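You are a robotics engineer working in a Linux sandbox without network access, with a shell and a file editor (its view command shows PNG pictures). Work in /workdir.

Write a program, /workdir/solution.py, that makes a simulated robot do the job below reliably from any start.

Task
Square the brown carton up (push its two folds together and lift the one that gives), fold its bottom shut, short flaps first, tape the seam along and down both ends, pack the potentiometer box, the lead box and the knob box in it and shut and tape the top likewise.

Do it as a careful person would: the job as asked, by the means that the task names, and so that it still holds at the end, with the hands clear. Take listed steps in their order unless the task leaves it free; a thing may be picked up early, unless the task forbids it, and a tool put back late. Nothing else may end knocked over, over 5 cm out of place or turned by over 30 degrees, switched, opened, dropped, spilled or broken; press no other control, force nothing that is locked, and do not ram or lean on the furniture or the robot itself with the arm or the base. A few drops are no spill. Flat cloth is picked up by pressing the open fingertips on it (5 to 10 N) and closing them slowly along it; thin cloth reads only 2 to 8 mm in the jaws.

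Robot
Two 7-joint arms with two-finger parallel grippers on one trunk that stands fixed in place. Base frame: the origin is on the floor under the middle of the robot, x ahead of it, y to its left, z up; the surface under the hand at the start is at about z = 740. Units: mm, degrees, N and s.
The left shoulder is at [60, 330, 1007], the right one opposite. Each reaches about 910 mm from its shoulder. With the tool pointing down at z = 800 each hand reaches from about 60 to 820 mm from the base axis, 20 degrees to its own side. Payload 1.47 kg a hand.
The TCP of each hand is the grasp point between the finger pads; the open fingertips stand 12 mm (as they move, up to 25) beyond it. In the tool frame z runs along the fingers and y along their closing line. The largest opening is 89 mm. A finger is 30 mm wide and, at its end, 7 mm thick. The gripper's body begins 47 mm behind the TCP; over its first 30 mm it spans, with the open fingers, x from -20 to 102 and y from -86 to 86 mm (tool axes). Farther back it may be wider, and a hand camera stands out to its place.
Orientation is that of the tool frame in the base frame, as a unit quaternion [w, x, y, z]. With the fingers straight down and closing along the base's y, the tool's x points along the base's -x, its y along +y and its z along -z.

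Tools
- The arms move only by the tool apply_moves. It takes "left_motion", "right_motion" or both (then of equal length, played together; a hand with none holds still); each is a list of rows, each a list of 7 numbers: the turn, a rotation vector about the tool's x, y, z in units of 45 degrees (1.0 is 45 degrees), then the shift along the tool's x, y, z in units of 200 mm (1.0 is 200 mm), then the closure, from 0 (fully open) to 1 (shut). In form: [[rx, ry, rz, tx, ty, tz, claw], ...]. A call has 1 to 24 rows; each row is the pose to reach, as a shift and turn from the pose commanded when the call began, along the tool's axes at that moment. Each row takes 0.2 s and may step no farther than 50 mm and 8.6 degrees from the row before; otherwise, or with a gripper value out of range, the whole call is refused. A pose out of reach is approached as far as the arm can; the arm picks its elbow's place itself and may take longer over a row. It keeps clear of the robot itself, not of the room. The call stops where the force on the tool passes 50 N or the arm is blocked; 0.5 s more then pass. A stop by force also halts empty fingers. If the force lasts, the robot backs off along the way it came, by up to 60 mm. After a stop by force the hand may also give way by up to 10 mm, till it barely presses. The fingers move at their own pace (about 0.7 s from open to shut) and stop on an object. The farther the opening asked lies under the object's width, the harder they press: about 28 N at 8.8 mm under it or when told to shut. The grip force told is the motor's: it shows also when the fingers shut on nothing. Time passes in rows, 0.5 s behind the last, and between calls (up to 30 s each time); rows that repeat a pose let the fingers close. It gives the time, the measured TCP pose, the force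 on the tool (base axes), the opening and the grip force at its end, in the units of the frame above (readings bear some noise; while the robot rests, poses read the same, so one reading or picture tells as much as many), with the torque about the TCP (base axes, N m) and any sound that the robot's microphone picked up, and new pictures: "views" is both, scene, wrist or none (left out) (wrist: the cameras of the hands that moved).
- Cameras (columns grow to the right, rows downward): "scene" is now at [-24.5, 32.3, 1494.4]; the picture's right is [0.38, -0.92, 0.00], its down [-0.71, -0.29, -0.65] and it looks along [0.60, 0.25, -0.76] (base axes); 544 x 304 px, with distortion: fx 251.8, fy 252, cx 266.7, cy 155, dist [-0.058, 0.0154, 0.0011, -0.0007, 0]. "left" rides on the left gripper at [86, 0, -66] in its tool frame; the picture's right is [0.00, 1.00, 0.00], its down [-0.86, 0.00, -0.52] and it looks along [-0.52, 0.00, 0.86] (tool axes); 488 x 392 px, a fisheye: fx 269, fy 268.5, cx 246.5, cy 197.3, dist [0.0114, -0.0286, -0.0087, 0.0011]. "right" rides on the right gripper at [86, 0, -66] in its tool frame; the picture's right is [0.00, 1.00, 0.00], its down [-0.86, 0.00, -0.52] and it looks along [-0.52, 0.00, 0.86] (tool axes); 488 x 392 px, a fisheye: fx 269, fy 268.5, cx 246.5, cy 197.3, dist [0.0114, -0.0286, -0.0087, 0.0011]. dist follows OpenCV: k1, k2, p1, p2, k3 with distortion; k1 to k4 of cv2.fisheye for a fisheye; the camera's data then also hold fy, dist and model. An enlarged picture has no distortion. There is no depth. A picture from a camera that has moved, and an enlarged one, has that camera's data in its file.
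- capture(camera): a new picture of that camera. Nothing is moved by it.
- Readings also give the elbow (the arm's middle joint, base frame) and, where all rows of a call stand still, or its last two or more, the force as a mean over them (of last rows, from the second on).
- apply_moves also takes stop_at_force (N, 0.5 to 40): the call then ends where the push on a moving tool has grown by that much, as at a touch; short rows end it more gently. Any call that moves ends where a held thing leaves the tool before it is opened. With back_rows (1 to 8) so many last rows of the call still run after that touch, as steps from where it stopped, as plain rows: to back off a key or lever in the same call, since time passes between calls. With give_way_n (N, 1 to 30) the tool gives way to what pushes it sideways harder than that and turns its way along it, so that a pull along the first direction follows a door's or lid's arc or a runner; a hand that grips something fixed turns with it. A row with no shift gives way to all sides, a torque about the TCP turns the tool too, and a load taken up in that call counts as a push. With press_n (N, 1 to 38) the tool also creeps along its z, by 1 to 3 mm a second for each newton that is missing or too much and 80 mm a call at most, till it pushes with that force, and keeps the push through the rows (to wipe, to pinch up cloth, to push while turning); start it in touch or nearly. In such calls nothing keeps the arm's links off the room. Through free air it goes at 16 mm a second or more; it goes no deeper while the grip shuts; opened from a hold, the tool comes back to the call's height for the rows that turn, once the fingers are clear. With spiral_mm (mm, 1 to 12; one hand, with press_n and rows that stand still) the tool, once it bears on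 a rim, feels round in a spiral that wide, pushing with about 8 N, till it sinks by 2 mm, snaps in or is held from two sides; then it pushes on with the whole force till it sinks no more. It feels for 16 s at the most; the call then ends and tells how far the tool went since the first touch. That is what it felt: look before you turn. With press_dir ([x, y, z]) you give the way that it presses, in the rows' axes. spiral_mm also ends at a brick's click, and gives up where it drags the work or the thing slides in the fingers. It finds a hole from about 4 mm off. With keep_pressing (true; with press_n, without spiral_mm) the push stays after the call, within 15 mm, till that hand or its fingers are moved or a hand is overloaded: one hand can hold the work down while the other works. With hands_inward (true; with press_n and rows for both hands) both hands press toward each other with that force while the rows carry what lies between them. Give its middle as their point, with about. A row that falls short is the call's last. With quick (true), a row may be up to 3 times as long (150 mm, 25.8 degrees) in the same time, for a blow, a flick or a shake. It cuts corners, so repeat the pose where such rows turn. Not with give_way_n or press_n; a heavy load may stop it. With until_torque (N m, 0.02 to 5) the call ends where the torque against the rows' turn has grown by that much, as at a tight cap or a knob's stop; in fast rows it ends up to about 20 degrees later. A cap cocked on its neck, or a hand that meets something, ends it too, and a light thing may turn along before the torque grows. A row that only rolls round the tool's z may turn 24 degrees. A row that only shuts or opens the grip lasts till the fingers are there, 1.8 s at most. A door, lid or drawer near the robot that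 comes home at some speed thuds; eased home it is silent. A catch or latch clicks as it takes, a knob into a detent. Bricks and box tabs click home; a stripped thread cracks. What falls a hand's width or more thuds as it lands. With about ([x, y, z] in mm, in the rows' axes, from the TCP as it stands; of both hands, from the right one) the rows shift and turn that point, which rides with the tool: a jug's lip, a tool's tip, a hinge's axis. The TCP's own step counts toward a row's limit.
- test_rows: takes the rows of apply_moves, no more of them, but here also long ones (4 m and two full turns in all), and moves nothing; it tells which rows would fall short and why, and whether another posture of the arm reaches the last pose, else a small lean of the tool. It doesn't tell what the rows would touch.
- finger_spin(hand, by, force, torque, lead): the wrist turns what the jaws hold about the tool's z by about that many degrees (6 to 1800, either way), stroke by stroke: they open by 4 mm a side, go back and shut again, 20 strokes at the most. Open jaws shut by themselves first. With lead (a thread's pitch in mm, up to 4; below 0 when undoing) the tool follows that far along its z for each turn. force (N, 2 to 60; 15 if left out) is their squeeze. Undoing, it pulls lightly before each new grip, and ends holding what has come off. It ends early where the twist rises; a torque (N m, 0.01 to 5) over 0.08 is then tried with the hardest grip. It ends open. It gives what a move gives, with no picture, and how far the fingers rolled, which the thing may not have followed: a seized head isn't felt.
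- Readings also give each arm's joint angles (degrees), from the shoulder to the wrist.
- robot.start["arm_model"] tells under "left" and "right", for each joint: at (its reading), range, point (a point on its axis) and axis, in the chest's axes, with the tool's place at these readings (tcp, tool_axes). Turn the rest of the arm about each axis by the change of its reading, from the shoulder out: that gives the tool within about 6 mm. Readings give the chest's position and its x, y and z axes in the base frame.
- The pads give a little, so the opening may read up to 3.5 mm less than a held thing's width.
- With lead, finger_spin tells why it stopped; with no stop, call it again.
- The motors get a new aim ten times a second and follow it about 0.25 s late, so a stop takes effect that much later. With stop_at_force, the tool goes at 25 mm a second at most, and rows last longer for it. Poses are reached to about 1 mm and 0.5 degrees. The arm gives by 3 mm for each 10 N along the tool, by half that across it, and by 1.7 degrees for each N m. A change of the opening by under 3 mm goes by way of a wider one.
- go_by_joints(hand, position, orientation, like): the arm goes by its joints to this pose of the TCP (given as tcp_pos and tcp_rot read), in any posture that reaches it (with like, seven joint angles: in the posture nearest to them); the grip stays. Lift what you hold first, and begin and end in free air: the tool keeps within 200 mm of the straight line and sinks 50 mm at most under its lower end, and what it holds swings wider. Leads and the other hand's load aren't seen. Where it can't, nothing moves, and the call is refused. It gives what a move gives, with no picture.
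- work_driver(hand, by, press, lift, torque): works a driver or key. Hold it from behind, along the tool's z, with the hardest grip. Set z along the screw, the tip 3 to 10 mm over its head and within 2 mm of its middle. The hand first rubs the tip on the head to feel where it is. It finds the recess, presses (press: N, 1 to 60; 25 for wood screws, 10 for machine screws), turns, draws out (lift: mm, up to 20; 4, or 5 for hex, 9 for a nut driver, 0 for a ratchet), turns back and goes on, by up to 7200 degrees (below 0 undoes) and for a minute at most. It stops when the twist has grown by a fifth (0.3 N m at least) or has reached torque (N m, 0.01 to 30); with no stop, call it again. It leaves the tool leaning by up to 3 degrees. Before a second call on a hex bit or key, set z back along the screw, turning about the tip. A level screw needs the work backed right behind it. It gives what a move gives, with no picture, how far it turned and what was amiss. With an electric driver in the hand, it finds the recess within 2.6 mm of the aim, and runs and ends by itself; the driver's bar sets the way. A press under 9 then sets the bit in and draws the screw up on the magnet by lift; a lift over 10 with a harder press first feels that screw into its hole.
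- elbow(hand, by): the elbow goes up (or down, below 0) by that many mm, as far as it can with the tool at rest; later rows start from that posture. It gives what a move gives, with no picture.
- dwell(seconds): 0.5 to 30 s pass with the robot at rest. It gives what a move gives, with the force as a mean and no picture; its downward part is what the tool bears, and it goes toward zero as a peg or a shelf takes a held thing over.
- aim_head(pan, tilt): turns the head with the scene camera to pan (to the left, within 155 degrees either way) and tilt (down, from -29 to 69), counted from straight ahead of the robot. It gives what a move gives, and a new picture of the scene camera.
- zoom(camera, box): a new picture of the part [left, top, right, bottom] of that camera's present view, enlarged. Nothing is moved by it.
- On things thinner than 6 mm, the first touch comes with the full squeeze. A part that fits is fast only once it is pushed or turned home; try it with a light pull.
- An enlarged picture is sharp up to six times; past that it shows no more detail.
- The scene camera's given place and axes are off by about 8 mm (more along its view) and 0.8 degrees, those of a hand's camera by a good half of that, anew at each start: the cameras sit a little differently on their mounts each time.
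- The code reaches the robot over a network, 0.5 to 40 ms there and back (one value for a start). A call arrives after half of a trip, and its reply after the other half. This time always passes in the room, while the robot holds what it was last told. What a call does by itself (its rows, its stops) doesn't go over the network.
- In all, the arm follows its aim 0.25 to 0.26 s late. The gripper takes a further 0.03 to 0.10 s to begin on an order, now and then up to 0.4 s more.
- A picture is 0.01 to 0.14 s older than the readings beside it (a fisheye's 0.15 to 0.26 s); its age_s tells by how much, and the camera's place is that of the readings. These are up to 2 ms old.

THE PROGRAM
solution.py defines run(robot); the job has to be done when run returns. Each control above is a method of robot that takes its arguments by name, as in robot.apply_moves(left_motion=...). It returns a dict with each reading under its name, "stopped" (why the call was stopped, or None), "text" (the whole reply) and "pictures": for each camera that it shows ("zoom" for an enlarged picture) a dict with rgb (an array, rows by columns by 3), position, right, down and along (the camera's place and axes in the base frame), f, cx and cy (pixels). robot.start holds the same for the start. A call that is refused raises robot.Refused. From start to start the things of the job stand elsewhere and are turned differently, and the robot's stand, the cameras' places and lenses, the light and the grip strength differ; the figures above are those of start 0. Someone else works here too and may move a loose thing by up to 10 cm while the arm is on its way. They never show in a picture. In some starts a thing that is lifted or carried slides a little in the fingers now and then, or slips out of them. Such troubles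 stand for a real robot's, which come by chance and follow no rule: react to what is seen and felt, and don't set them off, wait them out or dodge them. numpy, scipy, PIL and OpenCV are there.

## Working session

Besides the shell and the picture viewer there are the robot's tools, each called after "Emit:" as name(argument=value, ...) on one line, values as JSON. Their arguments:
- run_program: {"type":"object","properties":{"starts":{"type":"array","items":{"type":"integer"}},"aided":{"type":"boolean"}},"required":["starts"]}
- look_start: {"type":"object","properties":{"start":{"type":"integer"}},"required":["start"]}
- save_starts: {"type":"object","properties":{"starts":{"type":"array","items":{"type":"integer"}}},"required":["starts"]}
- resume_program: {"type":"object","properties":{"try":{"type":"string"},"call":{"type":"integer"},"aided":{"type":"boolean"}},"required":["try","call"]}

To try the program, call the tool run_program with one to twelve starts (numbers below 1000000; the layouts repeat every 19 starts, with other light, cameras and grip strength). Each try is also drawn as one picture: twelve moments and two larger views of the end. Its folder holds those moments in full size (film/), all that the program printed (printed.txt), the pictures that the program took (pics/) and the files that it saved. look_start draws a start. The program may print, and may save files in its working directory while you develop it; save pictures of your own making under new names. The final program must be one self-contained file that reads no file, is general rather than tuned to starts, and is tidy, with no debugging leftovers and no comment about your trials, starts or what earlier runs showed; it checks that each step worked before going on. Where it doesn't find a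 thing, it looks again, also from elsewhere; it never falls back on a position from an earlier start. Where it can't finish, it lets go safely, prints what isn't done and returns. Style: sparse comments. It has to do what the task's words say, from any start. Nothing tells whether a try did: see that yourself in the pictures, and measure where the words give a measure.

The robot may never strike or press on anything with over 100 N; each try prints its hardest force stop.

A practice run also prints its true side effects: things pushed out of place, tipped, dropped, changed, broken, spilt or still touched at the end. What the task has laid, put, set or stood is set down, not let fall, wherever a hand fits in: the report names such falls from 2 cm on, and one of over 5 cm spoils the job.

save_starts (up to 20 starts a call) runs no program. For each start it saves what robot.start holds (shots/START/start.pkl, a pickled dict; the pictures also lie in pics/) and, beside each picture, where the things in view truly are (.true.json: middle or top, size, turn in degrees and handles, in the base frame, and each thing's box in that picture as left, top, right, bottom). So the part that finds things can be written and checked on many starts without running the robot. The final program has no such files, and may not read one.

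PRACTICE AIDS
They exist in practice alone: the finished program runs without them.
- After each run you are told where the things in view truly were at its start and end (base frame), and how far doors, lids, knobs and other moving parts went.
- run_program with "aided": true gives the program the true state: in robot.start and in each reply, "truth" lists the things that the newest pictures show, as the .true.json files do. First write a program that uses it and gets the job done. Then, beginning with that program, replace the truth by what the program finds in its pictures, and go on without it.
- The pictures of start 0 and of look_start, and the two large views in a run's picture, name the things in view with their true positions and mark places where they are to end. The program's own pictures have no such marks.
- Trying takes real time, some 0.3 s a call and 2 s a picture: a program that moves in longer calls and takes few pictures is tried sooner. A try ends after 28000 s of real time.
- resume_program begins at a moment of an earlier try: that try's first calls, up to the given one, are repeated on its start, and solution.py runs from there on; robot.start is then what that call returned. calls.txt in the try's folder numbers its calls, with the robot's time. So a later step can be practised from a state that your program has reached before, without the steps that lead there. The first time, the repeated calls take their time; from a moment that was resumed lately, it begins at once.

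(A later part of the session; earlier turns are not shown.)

Emit:
run_program(starts=[5034,414,424,425,426,427,428,429,430,431,432,433])

```text
start 5034: the program ran to its end; ended at 3436 s after 1466 calls; force stops 0; side effects: none; picture: runs/088_start5034/film.png
truly, at the start (base frame, mm): brown carton middle [576.0, 62.0, 742.0], turned -87.0 degrees; potentiometer box middle [616.0, 397.0, 760.0], turned 94.0 degrees; brown carton inside top [531.0, 60.0, 818.0], turned -87.0 degrees; lead box middle [715.0, 262.0, 760.0], turned 34.0 degrees; knob box middle [782.0, 390.0, 760.0], turned -137.0 degrees; brown carton back bottom flap middle [494.0, -92.0, 751.0], turned to 0.0 degrees (shut 90.0, open 0.0); brown carton back wall middle [583.0, -88.0, 751.0], turned to 178.0 degrees (shut 90.0, open 0.0); brown carton front bottom flap middle [487.0, 57.0, 742.0], turned to 0.0 degrees (shut 90.0, open 0.0); brown carton left bottom flap middle [489.0, 93.0, 748.0], turned to 0.0 degrees (shut 90.0, open 0.0); brown carton left wall middle [574.0, 97.0, 748.0], turned to 2.0 degrees (shut 90.0, open 0.0); brown carton back top flap middle [672.0, -83.0, 751.0], turned to 0.0 degrees (shut 90.0, open 0.0); brown carton front top flap middle [664.0, 66.0, 742.0], turned to 0.0 degrees (shut 90.0, open 0.0); brown carton left top flap middle [659.0, 101.0, 748.0], turned to 0.0 degrees (shut 90.0, open 0.0)
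truly, at the end (base frame, mm): brown carton middle [522.0, -39.0, 866.0], turned 1.0 degrees; potentiometer box middle [616.0, 397.0, 760.0], turned 94.0 degrees; brown carton inside top [521.0, 38.0, 911.0], turned 1.0 degrees; lead box middle [715.0, 262.0, 760.0], turned 34.0 degrees; knob box middle [782.0, 390.0, 760.0], turned -137.0 degrees; brown carton back bottom flap middle [527.0, 85.0, 941.0], turned to 50.5 degrees (shut 90.0, open 0.0); brown carton front bottom flap middle [521.0, -10.0, 942.0], turned to 49.9 degrees (shut 90.0, open 0.0); brown carton left bottom flap middle [450.0, 36.0, 911.0], turned to 93.7 degrees (shut 90.0, open 0.0); brown carton back wall middle [526.0, 115.0, 866.0], turned to 92.4 degrees (shut 90.0, open 0.0); brown carton right bottom flap middle [598.0, 40.0, 906.0], turned to 100.5 degrees (shut 90.0, open 0.0); brown carton left wall middle [412.0, 37.0, 866.0], turned to 87.6 degrees (shut 90.0, open 0.0)
truly, parts that move: brown carton back bottom flap turns from 90 (shut) to 0 (open) degrees: 0 at the start, 0 to 89.1 on the way, 50.5 at the end; brown carton back wall turns from 90 (shut) to 0 (open) degrees: 178 at the start, 45 to 178 on the way, 92.4 at the end; brown carton front bottom flap turns from 90 (shut) to 0 (open) degrees: 0 at the start, 0 to 87.8 on the way, 49.9 at the end; brown carton left bottom flap turns from 90 (shut) to 0 (open) degrees: 0 at the start, 0 to 162.4 on the way, 93.7 at the end; brown carton left wall turns from 90 (shut) to 0 (open) degrees: 2 at the start, 2 to 135 on the way, 87.6 at the end; brown carton back top flap turns from 90 (shut) to 0 (open) degrees: 0 at the start, 0 to 0.8 on the way, 0.7 at the end; brown carton front top flap turns from 90 (shut) to 0 (open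) degrees: 0 at the start, -0.5 to 0.8 on the way, 0.5 at the end; brown carton left top flap turns from 90 (shut) to 0 (open) degrees: 0 at the start, 0 to 0 on the way, -0 at the end
Trouble: a move was stopped: stopped in row 12 (right hand): the held thing left the tool; the commanded pose is now the measured one
Trouble: the tape gun isn't back in its place
Trouble: the tape gun isn't back in its place
Trouble: the tape gun isn't back in its place
Trouble: the tape gun isn't back in its place
Trouble: the tape gun isn't back in its place
Trouble: the tape gun isn't back in its place
Trouble: the tape gun isn't back in its place
Trouble: the tape gun isn't back in its place
Stopped, since the tape gun isn't back in its place. Not done: taping the bottom, turning the carton over, packing the three boxes, folding the top shut, taping the top.

start 414: the program ran to its end; ended at 840 s after 478 calls; force stops 0; side effects: none; picture: runs/088_start414/film.png
truly, at the start (base frame, mm): brown carton middle [442.0, -21.0, 742.0], turned -106.0 degrees; potentiometer box middle [440.0, 246.0, 760.0], turned 152.0 degrees; brown carton inside top [399.0, -9.0, 818.0], turned -106.0 degrees; lead box middle [659.0, 375.0, 760.0], turned 166.0 degrees; knob box middle [675.0, 253.0, 760.0], turned 17.0 degrees; brown carton back wall middle [400.0, -165.0, 751.0], turned to 178.0 degrees (shut 90.0, open 0.0); brown carton back top flap middle [485.0, -190.0, 751.0], turned to 0.0 degrees (shut 90.0, open 0.0); brown carton front top flap middle [527.0, -46.0, 742.0], turned to 0.0 degrees (shut 90.0, open 0.0); brown carton left wall middle [452.0, 13.0, 748.0], turned to 2.0 degrees (shut 90.0, open 0.0); brown carton left top flap middle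 [533.0, -11.0, 748.0], turned to 0.0 degrees (shut 90.0, open 0.0); brown carton back bottom flap middle [315.0, -140.0, 751.0], turned to 0.0 degrees (shut 90.0, open 0.0); brown carton front bottom flap middle [356.0, 4.0, 742.0], turned to 0.0 degrees (shut 90.0, open 0.0); brown carton left bottom flap middle [370.0, 36.0, 748.0], turned to 0.0 degrees (shut 90.0, open 0.0); red tape gun middle [527.0, -421.0, 769.0], turned 20.0 degrees; carton leaflet middle [825.0, -30.0, 873.0], turned -78.0 degrees
truly, at the end (base frame, mm): brown carton middle [520.0, -38.0, 792.0], turned 180.0 degrees; brown carton back top flap middle [514.0, 77.0, 843.0], turned to 90.2 degrees (shut 90.0, open 0.0); brown carton right top flap middle [443.0, 40.0, 839.0], turned to 89.9 degrees (shut 90.0, open 0.0)
truly, parts that move: brown carton back wall turns from 90 (shut) to 0 (open) degrees: 178 at the start, 45 to 178 on the way, 92.6 at the end; brown carton back top flap turns from 90 (shut) to 0 (open) degrees: 0 at the start, -70.6 to 90.3 on the way, 90.2 at the end; brown carton front top flap turns from 90 (shut) to 0 (open) degrees: 0 at the start, -72.2 to 90.3 on the way, 90.2 at the end; brown carton left wall turns from 90 (shut) to 0 (open) degrees: 2 at the start, 2 to 135 on the way, 87.4 at the end; brown carton left top flap turns from 90 (shut) to 0 (open) degrees: 0 at the start, -0.6 to 104.1 on the way, 89.9 at the end; brown carton back bottom flap turns from 90 (shut) to 0 (open) degrees: 0 at the start, 0 to 90.6 on the way, 90 at the end; brown carton front bottom flap turns from 90 (shut) to 0 (open) degrees: 0 at the start, 0 to 90.4 on the way, 90 at the end; brown carton left bottom flap turns from 90 (shut) to 0 (open) degrees: 0 at the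 start, 0 to 160.7 on the way, 89.7 at the end
The carton is packed and taped.

start 424: the program ran to its end; ended at 1143 s after 685 calls; force stops 0; side effects: none; picture: runs/088_start424/film.png
truly, at the start (base frame, mm): brown carton middle [475.0, 9.0, 742.0], turned -77.0 degrees; potentiometer box middle [450.0, 393.0, 760.0], turned 82.0 degrees; brown carton inside top [432.0, -1.0, 818.0], turned -77.0 degrees; lead box middle [447.0, 210.0, 760.0], turned 81.0 degrees; knob box middle [641.0, 286.0, 760.0], turned 20.0 degrees; brown carton back wall middle [510.0, -136.0, 751.0], turned to 178.0 degrees (shut 90.0, open 0.0); brown carton left wall middle [467.0, 43.0, 748.0], turned to 2.0 degrees (shut 90.0, open 0.0); brown carton back bottom flap middle [424.0, -157.0, 751.0], turned to 0.0 degrees (shut 90.0, open 0.0); brown carton front bottom flap middle [389.0, -11.0, 742.0], turned to 0.0 degrees (shut 90.0, open 0.0); brown carton left bottom flap middle [384.0, 24.0, 748.0], turned to 0.0 degrees (shut 90.0, open 0.0); brown carton back top flap middle [596.0, -116.0, 751.0], turned to 0.0 degrees (shut 90.0, open 0.0); brown carton front top flap middle [562.0, 30.0, 742.0], turned to 0.0 degrees (shut 90.0, open 0.0); brown carton left top flap middle [550.0, 63.0, 748.0], turned to 0.0 degrees (shut 90.0, open 0.0); red tape gun middle [465.0, -403.0, 769.0], turned 16.0 degrees
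truly, at the end (base frame, mm): brown carton middle [518.0, -52.0, 792.0], turned 179.0 degrees; brown carton back top flap middle [512.0, 64.0, 843.0], turned to 90.0 degrees (shut 90.0, open 0.0)
truly, parts that move: brown carton back wall turns from 90 (shut) to 0 (open) degrees: 178 at the start, 45 to 178 on the way, 92.6 at the end; brown carton left wall turns from 90 (shut) to 0 (open) degrees: 2 at the start, 2 to 135 on the way, 87.4 at the end; brown carton back bottom flap turns from 90 (shut) to 0 (open) degrees: 0 at the start, 0 to 90.6 on the way, 90 at the end; brown carton front bottom flap turns from 90 (shut) to 0 (open) degrees: 0 at the start, 0 to 90.4 on the way, 90 at the end; brown carton left bottom flap turns from 90 (shut) to 0 (open) degrees: 0 at the start, 0 to 159.8 on the way, 89.7 at the end; brown carton back top flap turns from 90 (shut) to 0 (open) degrees: 0 at the start, -71.3 to 90.1 on the way, 90 at the end; brown carton front top flap turns from 90 (shut) to 0 (open) degrees: 0 at the start, -70.1 to 90.1 on the way, 90 at the end; brown carton left top flap turns from 90 (shut) to 0 (open) degrees: 0 at the start, -0.9 to 107.5 on the way, 89.7 at the end
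Trouble: a move was stopped: stopped in row 7 (left hand): the held thing left the tool; the commanded pose is now the measured one
Trouble: a move was stopped: stopped in row 3 (right hand): the held thing left the tool; the commanded pose is now the measured one
The carton is packed and taped.

start 425: the program ran to its end; ended at 849 s after 473 calls; force stops 0; side effects: none; picture: runs/088_start425/film.png
truly, at the start (base frame, mm): brown carton middle [387.0, 84.0, 742.0], turned -53.0 degrees; potentiometer box middle [322.0, 373.0, 760.0], turned 35.0 degrees; brown carton inside top [352.0, 57.0, 818.0], turned -53.0 degrees; lead box middle [499.0, 290.0, 760.0], turned 115.0 degrees; knob box middle [621.0, 297.0, 760.0], turned -51.0 degrees; brown carton back wall middle [478.0, -35.0, 751.0], turned to 178.0 degrees (shut 90.0, open 0.0); brown carton back top flap middle [549.0, 19.0, 751.0], turned to 0.0 degrees (shut 90.0, open 0.0); brown carton back bottom flap middle [408.0, -89.0, 751.0], turned to 0.0 degrees (shut 90.0, open 0.0); brown carton front top flap middle [458.0, 138.0, 742.0], turned to 0.0 degrees (shut 90.0, open 0.0); brown carton left wall middle [366.0, 112.0, 748.0], turned to 2.0 degrees (shut 90.0, open 0.0); brown carton left top flap middle [434.0, 164.0, 748.0], turned to 0.0 degrees (shut 90.0, open 0.0); brown carton front bottom flap middle [317.0, 30.0, 742.0], turned to 0.0 degrees (shut 90.0, open 0.0); brown carton left bottom flap middle [299.0, 61.0, 748.0], turned to 0.0 degrees (shut 90.0, open 0.0); carton leaflet middle [762.0, -34.0, 873.0], turned -106.0 degrees
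truly, at the end (base frame, mm): brown carton middle [492.0, -33.0, 792.0], turned 177.0 degrees; brown carton back top flap middle [491.0, 83.0, 844.0], turned to 89.0 degrees (shut 90.0, open 0.0); brown carton right top flap middle [419.0, 49.0, 839.0], turned to 89.7 degrees (shut 90.0, open 0.0)
truly, parts that move: brown carton back wall turns from 90 (shut) to 0 (open) degrees: 178 at the start, 45 to 178 on the way, 92.4 at the end; brown carton back top flap turns from 90 (shut) to 0 (open) degrees: 0 at the start, -70 to 90 on the way, 89 at the end; brown carton back bottom flap turns from 90 (shut) to 0 (open) degrees: 0 at the start, 0 to 90 on the way, 90 at the end; brown carton front top flap turns from 90 (shut) to 0 (open) degrees: 0 at the start, -74 to 89.2 on the way, 89.2 at the end; brown carton left wall turns from 90 (shut) to 0 (open) degrees: 2 at the start, 2 to 135 on the way, 87.6 at the end; brown carton left top flap turns from 90 (shut) to 0 (open) degrees: 0 at the start, -0.9 to 103.3 on the way, 89.7 at the end; brown carton front bottom flap turns from 90 (shut) to 0 (open) degrees: 0 at the start, 0 to 90 on the way, 90 at the end; brown carton left bottom flap turns from 90 (shut) to 0 (open) degrees: 0 at the start, 0 to 162.5 on the way, 89.7 at the end
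The carton is packed and taped.

start 426: the program ran to its end; ended at 992 s after 518 calls; force stops 0; side effects: none; picture: runs/088_start426/film.png
truly, at the start (base frame, mm): brown carton middle [392.0, 52.0, 742.0], turned -72.0 degrees; potentiometer box middle [388.0, 383.0, 760.0], turned 42.0 degrees; brown carton inside top [349.0, 38.0, 818.0], turned -72.0 degrees; lead box middle [534.0, 306.0, 760.0], turned -93.0 degrees; knob box middle [662.0, 289.0, 760.0], turned -143.0 degrees; brown carton back top flap middle [522.0, -63.0, 751.0], turned to 0.0 degrees (shut 90.0, open 0.0); brown carton back wall middle [437.0, -91.0, 751.0], turned to 178.0 degrees (shut 90.0, open 0.0); brown carton front top flap middle [476.0, 79.0, 742.0], turned to 0.0 degrees (shut 90.0, open 0.0); brown carton left top flap middle [462.0, 111.0, 748.0], turned to 0.0 degrees (shut 90.0, open 0.0); brown carton left wall middle [381.0, 85.0, 748.0], turned to 2.0 degrees (shut 90.0, open 0.0); brown carton back bottom flap middle [353.0, -118.0, 751.0], turned to 0.0 degrees (shut 90.0, open 0.0); brown carton front bottom flap middle [307.0, 25.0, 742.0], turned to 0.0 degrees (shut 90.0, open 0.0); brown carton left bottom flap middle [300.0, 59.0, 748.0], turned to 0.0 degrees (shut 90.0, open 0.0); carton leaflet middle [816.0, -5.0, 873.0], turned -81.0 degrees; red tape gun middle [505.0, -340.0, 769.0], turned -9.0 degrees
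truly, at the end (base frame, mm): brown carton middle [519.0, -34.0, 792.0], turned -179.0 degrees; brown carton back top flap middle [510.0, 81.0, 843.0], turned to 89.9 degrees (shut 90.0, open 0.0); brown carton right top flap middle [440.0, 42.0, 839.0], turned to 89.7 degrees (shut 90.0, open 0.0)
truly, parts that move: brown carton back top flap turns from 90 (shut) to 0 (open) degrees: 0 at the start, -72.1 to 89.9 on the way, 89.9 at the end; brown carton back wall turns from 90 (shut) to 0 (open) degrees: 178 at the start, 45 to 178 on the way, 92.6 at the end; brown carton front top flap turns from 90 (shut) to 0 (open) degrees: 0 at the start, -72.3 to 90 on the way, 90 at the end; brown carton left top flap turns from 90 (shut) to 0 (open) degrees: 0 at the start, 0 to 104.3 on the way, 89.7 at the end; brown carton left wall turns from 90 (shut) to 0 (open) degrees: 2 at the start, 2 to 135 on the way, 87.4 at the end; brown carton back bottom flap turns from 90 (shut) to 0 (open) degrees: 0 at the start, 0 to 90.6 on the way, 90 at the end; brown carton front bottom flap turns from 90 (shut) to 0 (open) degrees: 0 at the start, 0 to 90.4 on the way, 90 at the end; brown carton left bottom flap turns from 90 (shut) to 0 (open) degrees: 0 at the start, 0 to 161 on the way, 89.7 at the end
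Trouble: a move was stopped: stopped (right hand): the held thing left the tool; the commanded pose is now the measured one
Trouble: a move was stopped: stopped in row 13 (right hand): the held thing left the tool; the commanded pose is now the measured one
The carton is packed and taped.

start 427: the program ran to its end; ended at 915 s after 520 calls; force stops 0; side effects: none; picture: runs/088_start427/film.png
truly, at the start (base frame, mm): brown carton middle [593.0, 0.0, 742.0], turned -87.0 degrees; potentiometer box middle [491.0, 197.0, 760.0], turned -95.0 degrees; brown carton inside top [548.0, -2.0, 818.0], turned -87.0 degrees; lead box middle [598.0, 328.0, 760.0], turned -76.0 degrees; knob box middle [718.0, 244.0, 760.0], turned -130.0 degrees; brown carton back bottom flap middle [511.0, -154.0, 751.0], turned to 0.0 degrees (shut 90.0, open 0.0); brown carton right bottom flap middle [516.0, -189.0, 744.0], turned to -0.0 degrees (shut 90.0, open 0.0); brown carton front bottom flap middle [504.0, -4.0, 742.0], turned to 0.0 degrees (shut 90.0, open 0.0); brown carton back wall middle [600.0, -150.0, 751.0], turned to 178.0 degrees (shut 90.0, open 0.0); brown carton left bottom flap middle [506.0, 31.0, 748.0], turned to 0.0 degrees (shut 90.0, open 0.0); brown carton left wall middle [591.0, 35.0, 748.0], turned to 2.0 degrees (shut 90.0, open 0.0); brown carton back top flap middle [688.0, -146.0, 751.0], turned to 0.0 degrees (shut 90.0, open 0.0); red tape gun middle [591.0, -337.0, 769.0], turned 24.0 degrees; brown carton front top flap middle [682.0, 4.0, 742.0], turned to 0.0 degrees (shut 90.0, open 0.0); brown carton left top flap middle [676.0, 39.0, 748.0], turned to 0.0 degrees (shut 90.0, open 0.0)
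truly, at the end (base frame, mm): brown carton middle [516.0, -51.0, 792.0], turned 180.0 degrees; brown carton back top flap middle [510.0, 65.0, 843.0], turned to 89.6 degrees (shut 90.0, open 0.0)
truly, parts that move: brown carton back bottom flap turns from 90 (shut) to 0 (open) degrees: 0 at the start, 0 to 90.6 on the way, 90 at the end; brown carton right bottom flap turns from 90 (shut) to 0 (open) degrees: -0 at the start, -0 to 172 on the way, 89.7 at the end; brown carton front bottom flap turns from 90 (shut) to 0 (open) degrees: 0 at the start, 0 to 90.4 on the way, 90 at the end; brown carton back wall turns from 90 (shut) to 0 (open) degrees: 178 at the start, 45 to 178 on the way, 92.6 at the end; brown carton left bottom flap turns from 90 (shut) to 0 (open) degrees: 0 at the start, 0 to 160.3 on the way, 89.7 at the end; brown carton left wall turns from 90 (shut) to 0 (open) degrees: 2 at the start, 2 to 135 on the way, 87.4 at the end; brown carton back top flap turns from 90 (shut) to 0 (open) degrees: 0 at the start, -72.6 to 89.6 on the way, 89.6 at the end; brown carton front top flap turns from 90 (shut) to 0 (open) degrees: 0 at the start, -71 to 89.8 on the way, 89.7 at the end
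The carton is packed and taped.

start 428: the program ran to its end; ended at 864 s after 486 calls; force stops 0; side effects: none; picture: runs/088_start428/film.png
truly, at the start (base frame, mm): brown carton middle [618.0, 37.0, 742.0], turned -90.0 degrees; potentiometer box middle [498.0, 227.0, 760.0], turned -33.0 degrees; brown carton inside top [573.0, 37.0, 818.0], turned -90.0 degrees; lead box middle [629.0, 357.0, 760.0], turned -179.0 degrees; knob box middle [728.0, 223.0, 760.0], turned -123.0 degrees; brown carton back bottom flap middle [529.0, -113.0, 751.0], turned to 0.0 degrees (shut 90.0, open 0.0); brown carton front bottom flap middle [529.0, 37.0, 742.0], turned to 0.0 degrees (shut 90.0, open 0.0); brown carton back wall middle [618.0, -113.0, 751.0], turned to 178.0 degrees (shut 90.0, open 0.0); brown carton left bottom flap middle [533.0, 73.0, 748.0], turned to 0.0 degrees (shut 90.0, open 0.0); brown carton left wall middle [618.0, 72.0, 748.0], turned to 2.0 degrees (shut 90.0, open 0.0); brown carton back top flap middle [707.0, -113.0, 751.0], turned to 0.0 degrees (shut 90.0, open 0.0); brown carton front top flap middle [707.0, 37.0, 742.0], turned to 0.0 degrees (shut 90.0, open 0.0); brown carton left top flap middle [703.0, 72.0, 748.0], turned to 0.0 degrees (shut 90.0, open 0.0); red tape gun middle [647.0, -374.0, 769.0], turned 10.0 degrees
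truly, at the end (base frame, mm): brown carton middle [529.0, -45.0, 792.0], turned -180.0 degrees; brown carton back top flap middle [521.0, 71.0, 843.0], turned to 90.1 degrees (shut 90.0, open 0.0); brown carton right top flap middle [451.0, 33.0, 839.0], turned to 89.9 degrees (shut 90.0, open 0.0)
truly, parts that move: brown carton back bottom flap turns from 90 (shut) to 0 (open) degrees: 0 at the start, 0 to 90.6 on the way, 90 at the end; brown carton front bottom flap turns from 90 (shut) to 0 (open) degrees: 0 at the start, 0 to 90.4 on the way, 90 at the end; brown carton back wall turns from 90 (shut) to 0 (open) degrees: 178 at the start, 45 to 178 on the way, 92.6 at the end; brown carton left bottom flap turns from 90 (shut) to 0 (open) degrees: 0 at the start, 0 to 161.6 on the way, 89.7 at the end; brown carton left wall turns from 90 (shut) to 0 (open) degrees: 2 at the start, 2 to 135 on the way, 87.4 at the end; brown carton back top flap turns from 90 (shut) to 0 (open) degrees: 0 at the start, -71.8 to 90.3 on the way, 90.1 at the end; brown carton front top flap turns from 90 (shut) to 0 (open) degrees: 0 at the start, -72.2 to 90.3 on the way, 90.2 at the end; brown carton left top flap turns from 90 (shut) to 0 (open) degrees: 0 at the start, -0.6 to 106.9 on the way, 89.9 at the end
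The carton is packed and taped.

start 429: the program ran to its end; ended at 875 s after 472 calls; force stops 0; side effects: none; picture: runs/088_start429/film.png
truly, at the start (base frame, mm): potentiometer box middle [377.0, 364.0, 760.0], turned 142.0 degrees; brown carton inside top [468.0, 68.0, 818.0], turned -120.0 degrees; lead box middle [531.0, 295.0, 760.0], turned -89.0 degrees; knob box middle [639.0, 256.0, 760.0], turned 141.0 degrees; brown carton back top flap middle [508.0, -129.0, 751.0], turned to 0.0 degrees (shut 90.0, open 0.0); brown carton back wall middle [431.0, -84.0, 751.0], turned to 178.0 degrees (shut 90.0, open 0.0); brown carton front top flap middle [583.0, 0.0, 742.0], turned to 0.0 degrees (shut 90.0, open 0.0); brown carton left top flap middle [597.0, 33.0, 748.0], turned to 0.0 degrees (shut 90.0, open 0.0); brown carton left wall middle [524.0, 75.0, 748.0], turned to 2.0 degrees (shut 90.0, open 0.0); brown carton back bottom flap middle [354.0, -40.0, 751.0], turned to 0.0 degrees (shut 90.0, open 0.0); carton leaflet middle [808.0, -40.0, 873.0], turned -99.0 degrees; brown carton front bottom flap middle [430.0, 90.0, 742.0], turned to 0.0 degrees (shut 90.0, open 0.0); brown carton left bottom flap middle [451.0, 118.0, 748.0], turned to 0.0 degrees (shut 90.0, open 0.0); red tape gun middle [571.0, -369.0, 769.0], turned 0.0 degrees
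truly, at the end (base frame, mm): brown carton middle [523.0, -33.0, 792.0], turned -179.0 degrees; brown carton back top flap middle [515.0, 83.0, 843.0], turned to 89.9 degrees (shut 90.0, open 0.0); brown carton right top flap middle [445.0, 45.0, 839.0], turned to 89.7 degrees (shut 90.0, open 0.0)
truly, parts that move: brown carton back top flap turns from 90 (shut) to 0 (open) degrees: 0 at the start, -72.4 to 89.9 on the way, 89.9 at the end; brown carton back wall turns from 90 (shut) to 0 (open) degrees: 178 at the start, 45 to 178 on the way, 92.6 at the end; brown carton front top flap turns from 90 (shut) to 0 (open) degrees: 0 at the start, -71 to 90 on the way, 90 at the end; brown carton left top flap turns from 90 (shut) to 0 (open) degrees: 0 at the start, -0.5 to 103.9 on the way, 89.7 at the end; brown carton left wall turns from 90 (shut) to 0 (open) degrees: 2 at the start, 2 to 135 on the way, 87.4 at the end; brown carton back bottom flap turns from 90 (shut) to 0 (open) degrees: 0 at the start, 0 to 90.6 on the way, 90 at the end; brown carton front bottom flap turns from 90 (shut) to 0 (open) degrees: 0 at the start, 0 to 90.4 on the way, 90 at the end; brown carton left bottom flap turns from 90 (shut) to 0 (open) degrees: 0 at the start, 0 to 162.8 on the way, 89.7 at the end
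The carton is packed and taped.

start 430: the program ran to its end; ended at 899 s after 495 calls; force stops 0; side effects: none; picture: runs/088_start430/film.png
truly, at the start (base frame, mm): brown carton middle [571.0, 145.0, 742.0], turned -91.0 degrees; potentiometer box middle [525.0, 340.0, 760.0], turned -23.0 degrees; brown carton inside top [526.0, 146.0, 818.0], turned -91.0 degrees; lead box middle [640.0, 471.0, 760.0], turned -4.0 degrees; knob box middle [768.0, 385.0, 760.0], turned -93.0 degrees; brown carton back bottom flap middle [480.0, -3.0, 751.0], turned to 0.0 degrees (shut 90.0, open 0.0); brown carton back wall middle [569.0, -5.0, 751.0], turned to 178.0 degrees (shut 90.0, open 0.0); brown carton front bottom flap middle [482.0, 147.0, 742.0], turned to 0.0 degrees (shut 90.0, open 0.0); brown carton back top flap middle [657.0, -6.0, 751.0], turned to 0.0 degrees (shut 90.0, open 0.0); brown carton left bottom flap middle [487.0, 182.0, 748.0], turned to 0.0 degrees (shut 90.0, open 0.0); brown carton left wall middle [571.0, 180.0, 748.0], turned to 2.0 degrees (shut 90.0, open 0.0); brown carton front top flap middle [660.0, 144.0, 742.0], turned to 0.0 degrees (shut 90.0, open 0.0); red tape gun middle [537.0, -297.0, 769.0], turned 36.0 degrees; brown carton left top flap middle [656.0, 179.0, 748.0], turned to 0.0 degrees (shut 90.0, open 0.0)
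truly, at the end (base frame, mm): brown carton middle [517.0, -37.0, 792.0], turned 180.0 degrees; brown carton back top flap middle [511.0, 79.0, 843.0], turned to 89.9 degrees (shut 90.0, open 0.0); brown carton right top flap middle [440.0, 42.0, 839.0], turned to 89.7 degrees (shut 90.0, open 0.0)
truly, parts that move: brown carton back bottom flap turns from 90 (shut) to 0 (open) degrees: 0 at the start, 0 to 90.6 on the way, 90 at the end; brown carton back wall turns from 90 (shut) to 0 (open) degrees: 178 at the start, 45 to 178 on the way, 92.6 at the end; brown carton front bottom flap turns from 90 (shut) to 0 (open) degrees: 0 at the start, 0 to 90.4 on the way, 90 at the end; brown carton back top flap turns from 90 (shut) to 0 (open) degrees: 0 at the start, -71.5 to 90 on the way, 89.9 at the end; brown carton left bottom flap turns from 90 (shut) to 0 (open) degrees: 0 at the start, 0 to 160.6 on the way, 89.7 at the end; brown carton left wall turns from 90 (shut) to 0 (open) degrees: 2 at the start, 2 to 135 on the way, 87.4 at the end; brown carton front top flap turns from 90 (shut) to 0 (open) degrees: 0 at the start, -71.3 to 90 on the way, 90 at the end; brown carton left top flap turns from 90 (shut) to 0 (open) degrees: 0 at the start, 0 to 106.2 on the way, 89.7 at the end
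Trouble: a move was stopped: stopped (right hand): the held thing left the tool; the commanded pose is now the measured one
The carton is packed and taped.

start 431: the program ran to its end; ended at 909 s after 503 calls; force stops 0; side effects: none; picture: runs/088_start431/film.png
truly, at the start (base frame, mm): potentiometer box middle [292.0, 242.0, 760.0], turned 92.0 degrees; brown carton inside top [488.0, 79.0, 818.0], turned -126.0 degrees; lead box middle [411.0, 292.0, 760.0], turned 129.0 degrees; knob box middle [561.0, 295.0, 760.0], turned 147.0 degrees; brown carton back wall middle [437.0, -69.0, 751.0], turned to 178.0 degrees (shut 90.0, open 0.0); brown carton back top flap middle [509.0, -121.0, 751.0], turned to 0.0 degrees (shut 90.0, open 0.0); brown carton back bottom flap middle [365.0, -18.0, 751.0], turned to 0.0 degrees (shut 90.0, open 0.0); brown carton left wall middle [544.0, 81.0, 748.0], turned to 2.0 degrees (shut 90.0, open 0.0); brown carton front top flap middle [596.0, 1.0, 742.0], turned to 0.0 degrees (shut 90.0, open 0.0); brown carton front bottom flap middle [452.0, 104.0, 742.0], turned to 0.0 degrees (shut 90.0, open 0.0); brown carton left top flap middle [614.0, 32.0, 748.0], turned to 0.0 degrees (shut 90.0, open 0.0); brown carton left bottom flap middle [475.0, 131.0, 748.0], turned to 0.0 degrees (shut 90.0, open 0.0); carton leaflet middle [795.0, -32.0, 873.0], turned -96.0 degrees; red tape gun middle [429.0, -372.0, 769.0], turned 22.0 degrees
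truly, at the end (base frame, mm): brown carton middle [521.0, -37.0, 792.0], turned -180.0 degrees; brown carton back top flap middle [513.0, 79.0, 843.0], turned to 89.9 degrees (shut 90.0, open 0.0); brown carton right top flap middle [443.0, 41.0, 839.0], turned to 89.7 degrees (shut 90.0, open 0.0)
truly, parts that move: brown carton back wall turns from 90 (shut) to 0 (open) degrees: 178 at the start, 45 to 178 on the way, 92.6 at the end; brown carton back top flap turns from 90 (shut) to 0 (open) degrees: 0 at the start, -72.2 to 90 on the way, 89.9 at the end; brown carton back bottom flap turns from 90 (shut) to 0 (open) degrees: 0 at the start, 0 to 90.6 on the way, 90 at the end; brown carton left wall turns from 90 (shut) to 0 (open) degrees: 2 at the start, 2 to 135 on the way, 87.4 at the end; brown carton front top flap turns from 90 (shut) to 0 (open) degrees: 0 at the start, -72.4 to 90 on the way, 90 at the end; brown carton front bottom flap turns from 90 (shut) to 0 (open) degrees: 0 at the start, 0 to 90.4 on the way, 90 at the end; brown carton left top flap turns from 90 (shut) to 0 (open) degrees: 0 at the start, -0.2 to 104.2 on the way, 89.7 at the end; brown carton left bottom flap turns from 90 (shut) to 0 (open) degrees: 0 at the start, 0 to 162.7 on the way, 89.7 at the end
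Trouble: a move was stopped: stopped in row 9 (right hand): the held thing left the tool; the commanded pose is now the measured one
The carton is packed and taped.

start 432: the program ran to its end; ended at 870 s after 509 calls; force stops 0; side effects: none; picture: runs/088_start432/film.png
truly, at the start (base frame, mm): brown carton middle [382.0, 128.0, 742.0], turned -98.0 degrees; potentiometer box middle [325.0, 390.0, 760.0], turned 173.0 degrees; brown carton inside top [338.0, 134.0, 818.0], turned -98.0 degrees; lead box middle [537.0, 288.0, 760.0], turned -113.0 degrees; knob box middle [616.0, 444.0, 760.0], turned 120.0 degrees; brown carton back top flap middle [449.0, -33.0, 751.0], turned to 0.0 degrees (shut 90.0, open 0.0); brown carton back wall middle [361.0, -21.0, 751.0], turned to 178.0 degrees (shut 90.0, open 0.0); brown carton front top flap middle [470.0, 115.0, 742.0], turned to 0.0 degrees (shut 90.0, open 0.0); brown carton left top flap middle [471.0, 150.0, 748.0], turned to 0.0 degrees (shut 90.0, open 0.0); brown carton left wall middle [387.0, 163.0, 748.0], turned to 2.0 degrees (shut 90.0, open 0.0); brown carton back bottom flap middle [273.0, -8.0, 751.0], turned to 0.0 degrees (shut 90.0, open 0.0); brown carton front bottom flap middle [294.0, 140.0, 742.0], turned to 0.0 degrees (shut 90.0, open 0.0); brown carton left bottom flap middle [303.0, 175.0, 748.0], turned to 0.0 degrees (shut 90.0, open 0.0); carton leaflet middle [779.0, 100.0, 873.0], turned -99.0 degrees; red tape gun middle [577.0, -298.0, 769.0], turned -2.0 degrees
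truly, at the end (base frame, mm): brown carton middle [490.0, -28.0, 792.0], turned -179.0 degrees; brown carton back top flap middle [482.0, 88.0, 843.0], turned to 90.0 degrees (shut 90.0, open 0.0); brown carton right top flap middle [412.0, 49.0, 839.0], turned to 89.8 degrees (shut 90.0, open 0.0)
truly, parts that move: brown carton back top flap turns from 90 (shut) to 0 (open) degrees: 0 at the start, -71.7 to 90.1 on the way, 90 at the end; brown carton back wall turns from 90 (shut) to 0 (open) degrees: 178 at the start, 45 to 178 on the way, 92.4 at the end; brown carton front top flap turns from 90 (shut) to 0 (open) degrees: 0 at the start, -68.5 to 90.2 on the way, 90.1 at the end; brown carton left top flap turns from 90 (shut) to 0 (open) degrees: 0 at the start, -0.3 to 107.6 on the way, 89.8 at the end; brown carton left wall turns from 90 (shut) to 0 (open) degrees: 2 at the start, 2 to 135 on the way, 87.6 at the end; brown carton back bottom flap turns from 90 (shut) to 0 (open) degrees: 0 at the start, 0 to 90.5 on the way, 90 at the end; brown carton front bottom flap turns from 90 (shut) to 0 (open) degrees: 0 at the start, 0 to 90.5 on the way, 90 at the end; brown carton left bottom flap turns from 90 (shut) to 0 (open) degrees: 0 at the start, 0 to 164.8 on the way, 89.7 at the end
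The carton is packed and taped.

start 433: the program ran to its end; ended at 1428 s after 1465 calls; force stops 0; side effects: none; picture: runs/088_start433/film.png
truly, at the start (base frame, mm): brown carton middle [442.0, -21.0, 742.0], turned -106.0 degrees; potentiometer box middle [440.0, 246.0, 760.0], turned 152.0 degrees; brown carton inside top [399.0, -9.0, 818.0], turned -106.0 degrees; lead box middle [659.0, 374.0, 760.0], turned 166.0 degrees; knob box middle [675.0, 253.0, 760.0], turned 17.0 degrees; brown carton left wall middle [452.0, 12.0, 748.0], turned to 2.0 degrees (shut 90.0, open 0.0); brown carton left top flap middle [533.0, -11.0, 748.0], turned to 0.0 degrees (shut 90.0, open 0.0); brown carton front top flap middle [527.0, -46.0, 742.0], turned to 0.0 degrees (shut 90.0, open 0.0); brown carton back wall middle [400.0, -165.0, 751.0], turned to 178.0 degrees (shut 90.0, open 0.0); brown carton back top flap middle [485.0, -190.0, 751.0], turned to 0.0 degrees (shut 90.0, open 0.0); brown carton left bottom flap middle [370.0, 36.0, 748.0], turned to 0.0 degrees (shut 90.0, open 0.0); brown carton front bottom flap middle [356.0, 4.0, 742.0], turned to 0.0 degrees (shut 90.0, open 0.0); brown carton back bottom flap middle [315.0, -140.0, 751.0], turned to 0.0 degrees (shut 90.0, open 0.0); carton leaflet middle [825.0, -30.0, 873.0], turned -78.0 degrees; red tape gun middle [527.0, -421.0, 769.0], turned 20.0 degrees
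truly, at the end (base frame, mm): brown carton middle [521.0, -44.0, 792.0], turned -179.0 degrees; brown carton back top flap middle [513.0, 71.0, 843.0], turned to 90.0 degrees (shut 90.0, open 0.0); brown carton right top flap middle [443.0, 33.0, 839.0], turned to 89.7 degrees (shut 90.0, open 0.0)
truly, parts that move: brown carton left wall turns from 90 (shut) to 0 (open) degrees: 2 at the start, 2 to 135 on the way, 87.4 at the end; brown carton left top flap turns from 90 (shut) to 0 (open) degrees: 0 at the start, -0.4 to 105.9 on the way, 89.7 at the end; brown carton front top flap turns from 90 (shut) to 0 (open) degrees: 0 at the start, -72.7 to 90.1 on the way, 90 at the end; brown carton back wall turns from 90 (shut) to 0 (open) degrees: 178 at the start, 45 to 178 on the way, 92.6 at the end; brown carton back top flap turns from 90 (shut) to 0 (open) degrees: 0 at the start, -73.5 to 90.1 on the way, 90 at the end; brown carton left bottom flap turns from 90 (shut) to 0 (open) degrees: 0 at the start, 0 to 160.4 on the way, 89.7 at the end; brown carton front bottom flap turns from 90 (shut) to 0 (open) degrees: 0 at the start, 0 to 90.4 on the way, 90 at the end; brown carton back bottom flap turns from 90 (shut) to 0 (open) degrees: 0 at the start, 0 to 90.6 on the way, 90 at the end
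Trouble: the potentiometer box can't be gripped
Trouble: the potentiometer box can't be gripped
Trouble: the potentiometer box can't be gripped
The carton is packed and taped.
```

```bash
cd /workdir; ls runs/088_start5034 runs/088_start5034/film; wc -l runs/088_start5034/calls.txt; grep -n -i "held thing\|stopped" runs/088_start5034/calls.txt | head; sed -n 1,12p runs/088_start5034/calls.txt | cut -c1-200
```

```text
runs/088_start5034:
calls.txt
film
film.png
pics
printed.txt
solution.py

runs/088_start5034/film:
00_0s.png
01_476s.png
02_1134s.png
03_1747s.png
04_2127s.png
05_2367s.png
06_2590s.png
07_2839s.png
08_3049s.png
09_3196s.png
10_3311s.png
11_3436s.png
1466 runs/088_start5034/calls.txt
1 5.5 s go_by_joints
2 7.2 s go_by_joints
3 11.5 s go_by_joints
4 12.5 s apply_moves
5 13.7 s go_by_joints
6 15.1 s aim_head
7 15.2 s capture
8 15.2 s capture
9 15.2 s capture
10 17.6 s go_by_joints
11 20.3 s go_by_joints
12 22.2 s apply_moves
```

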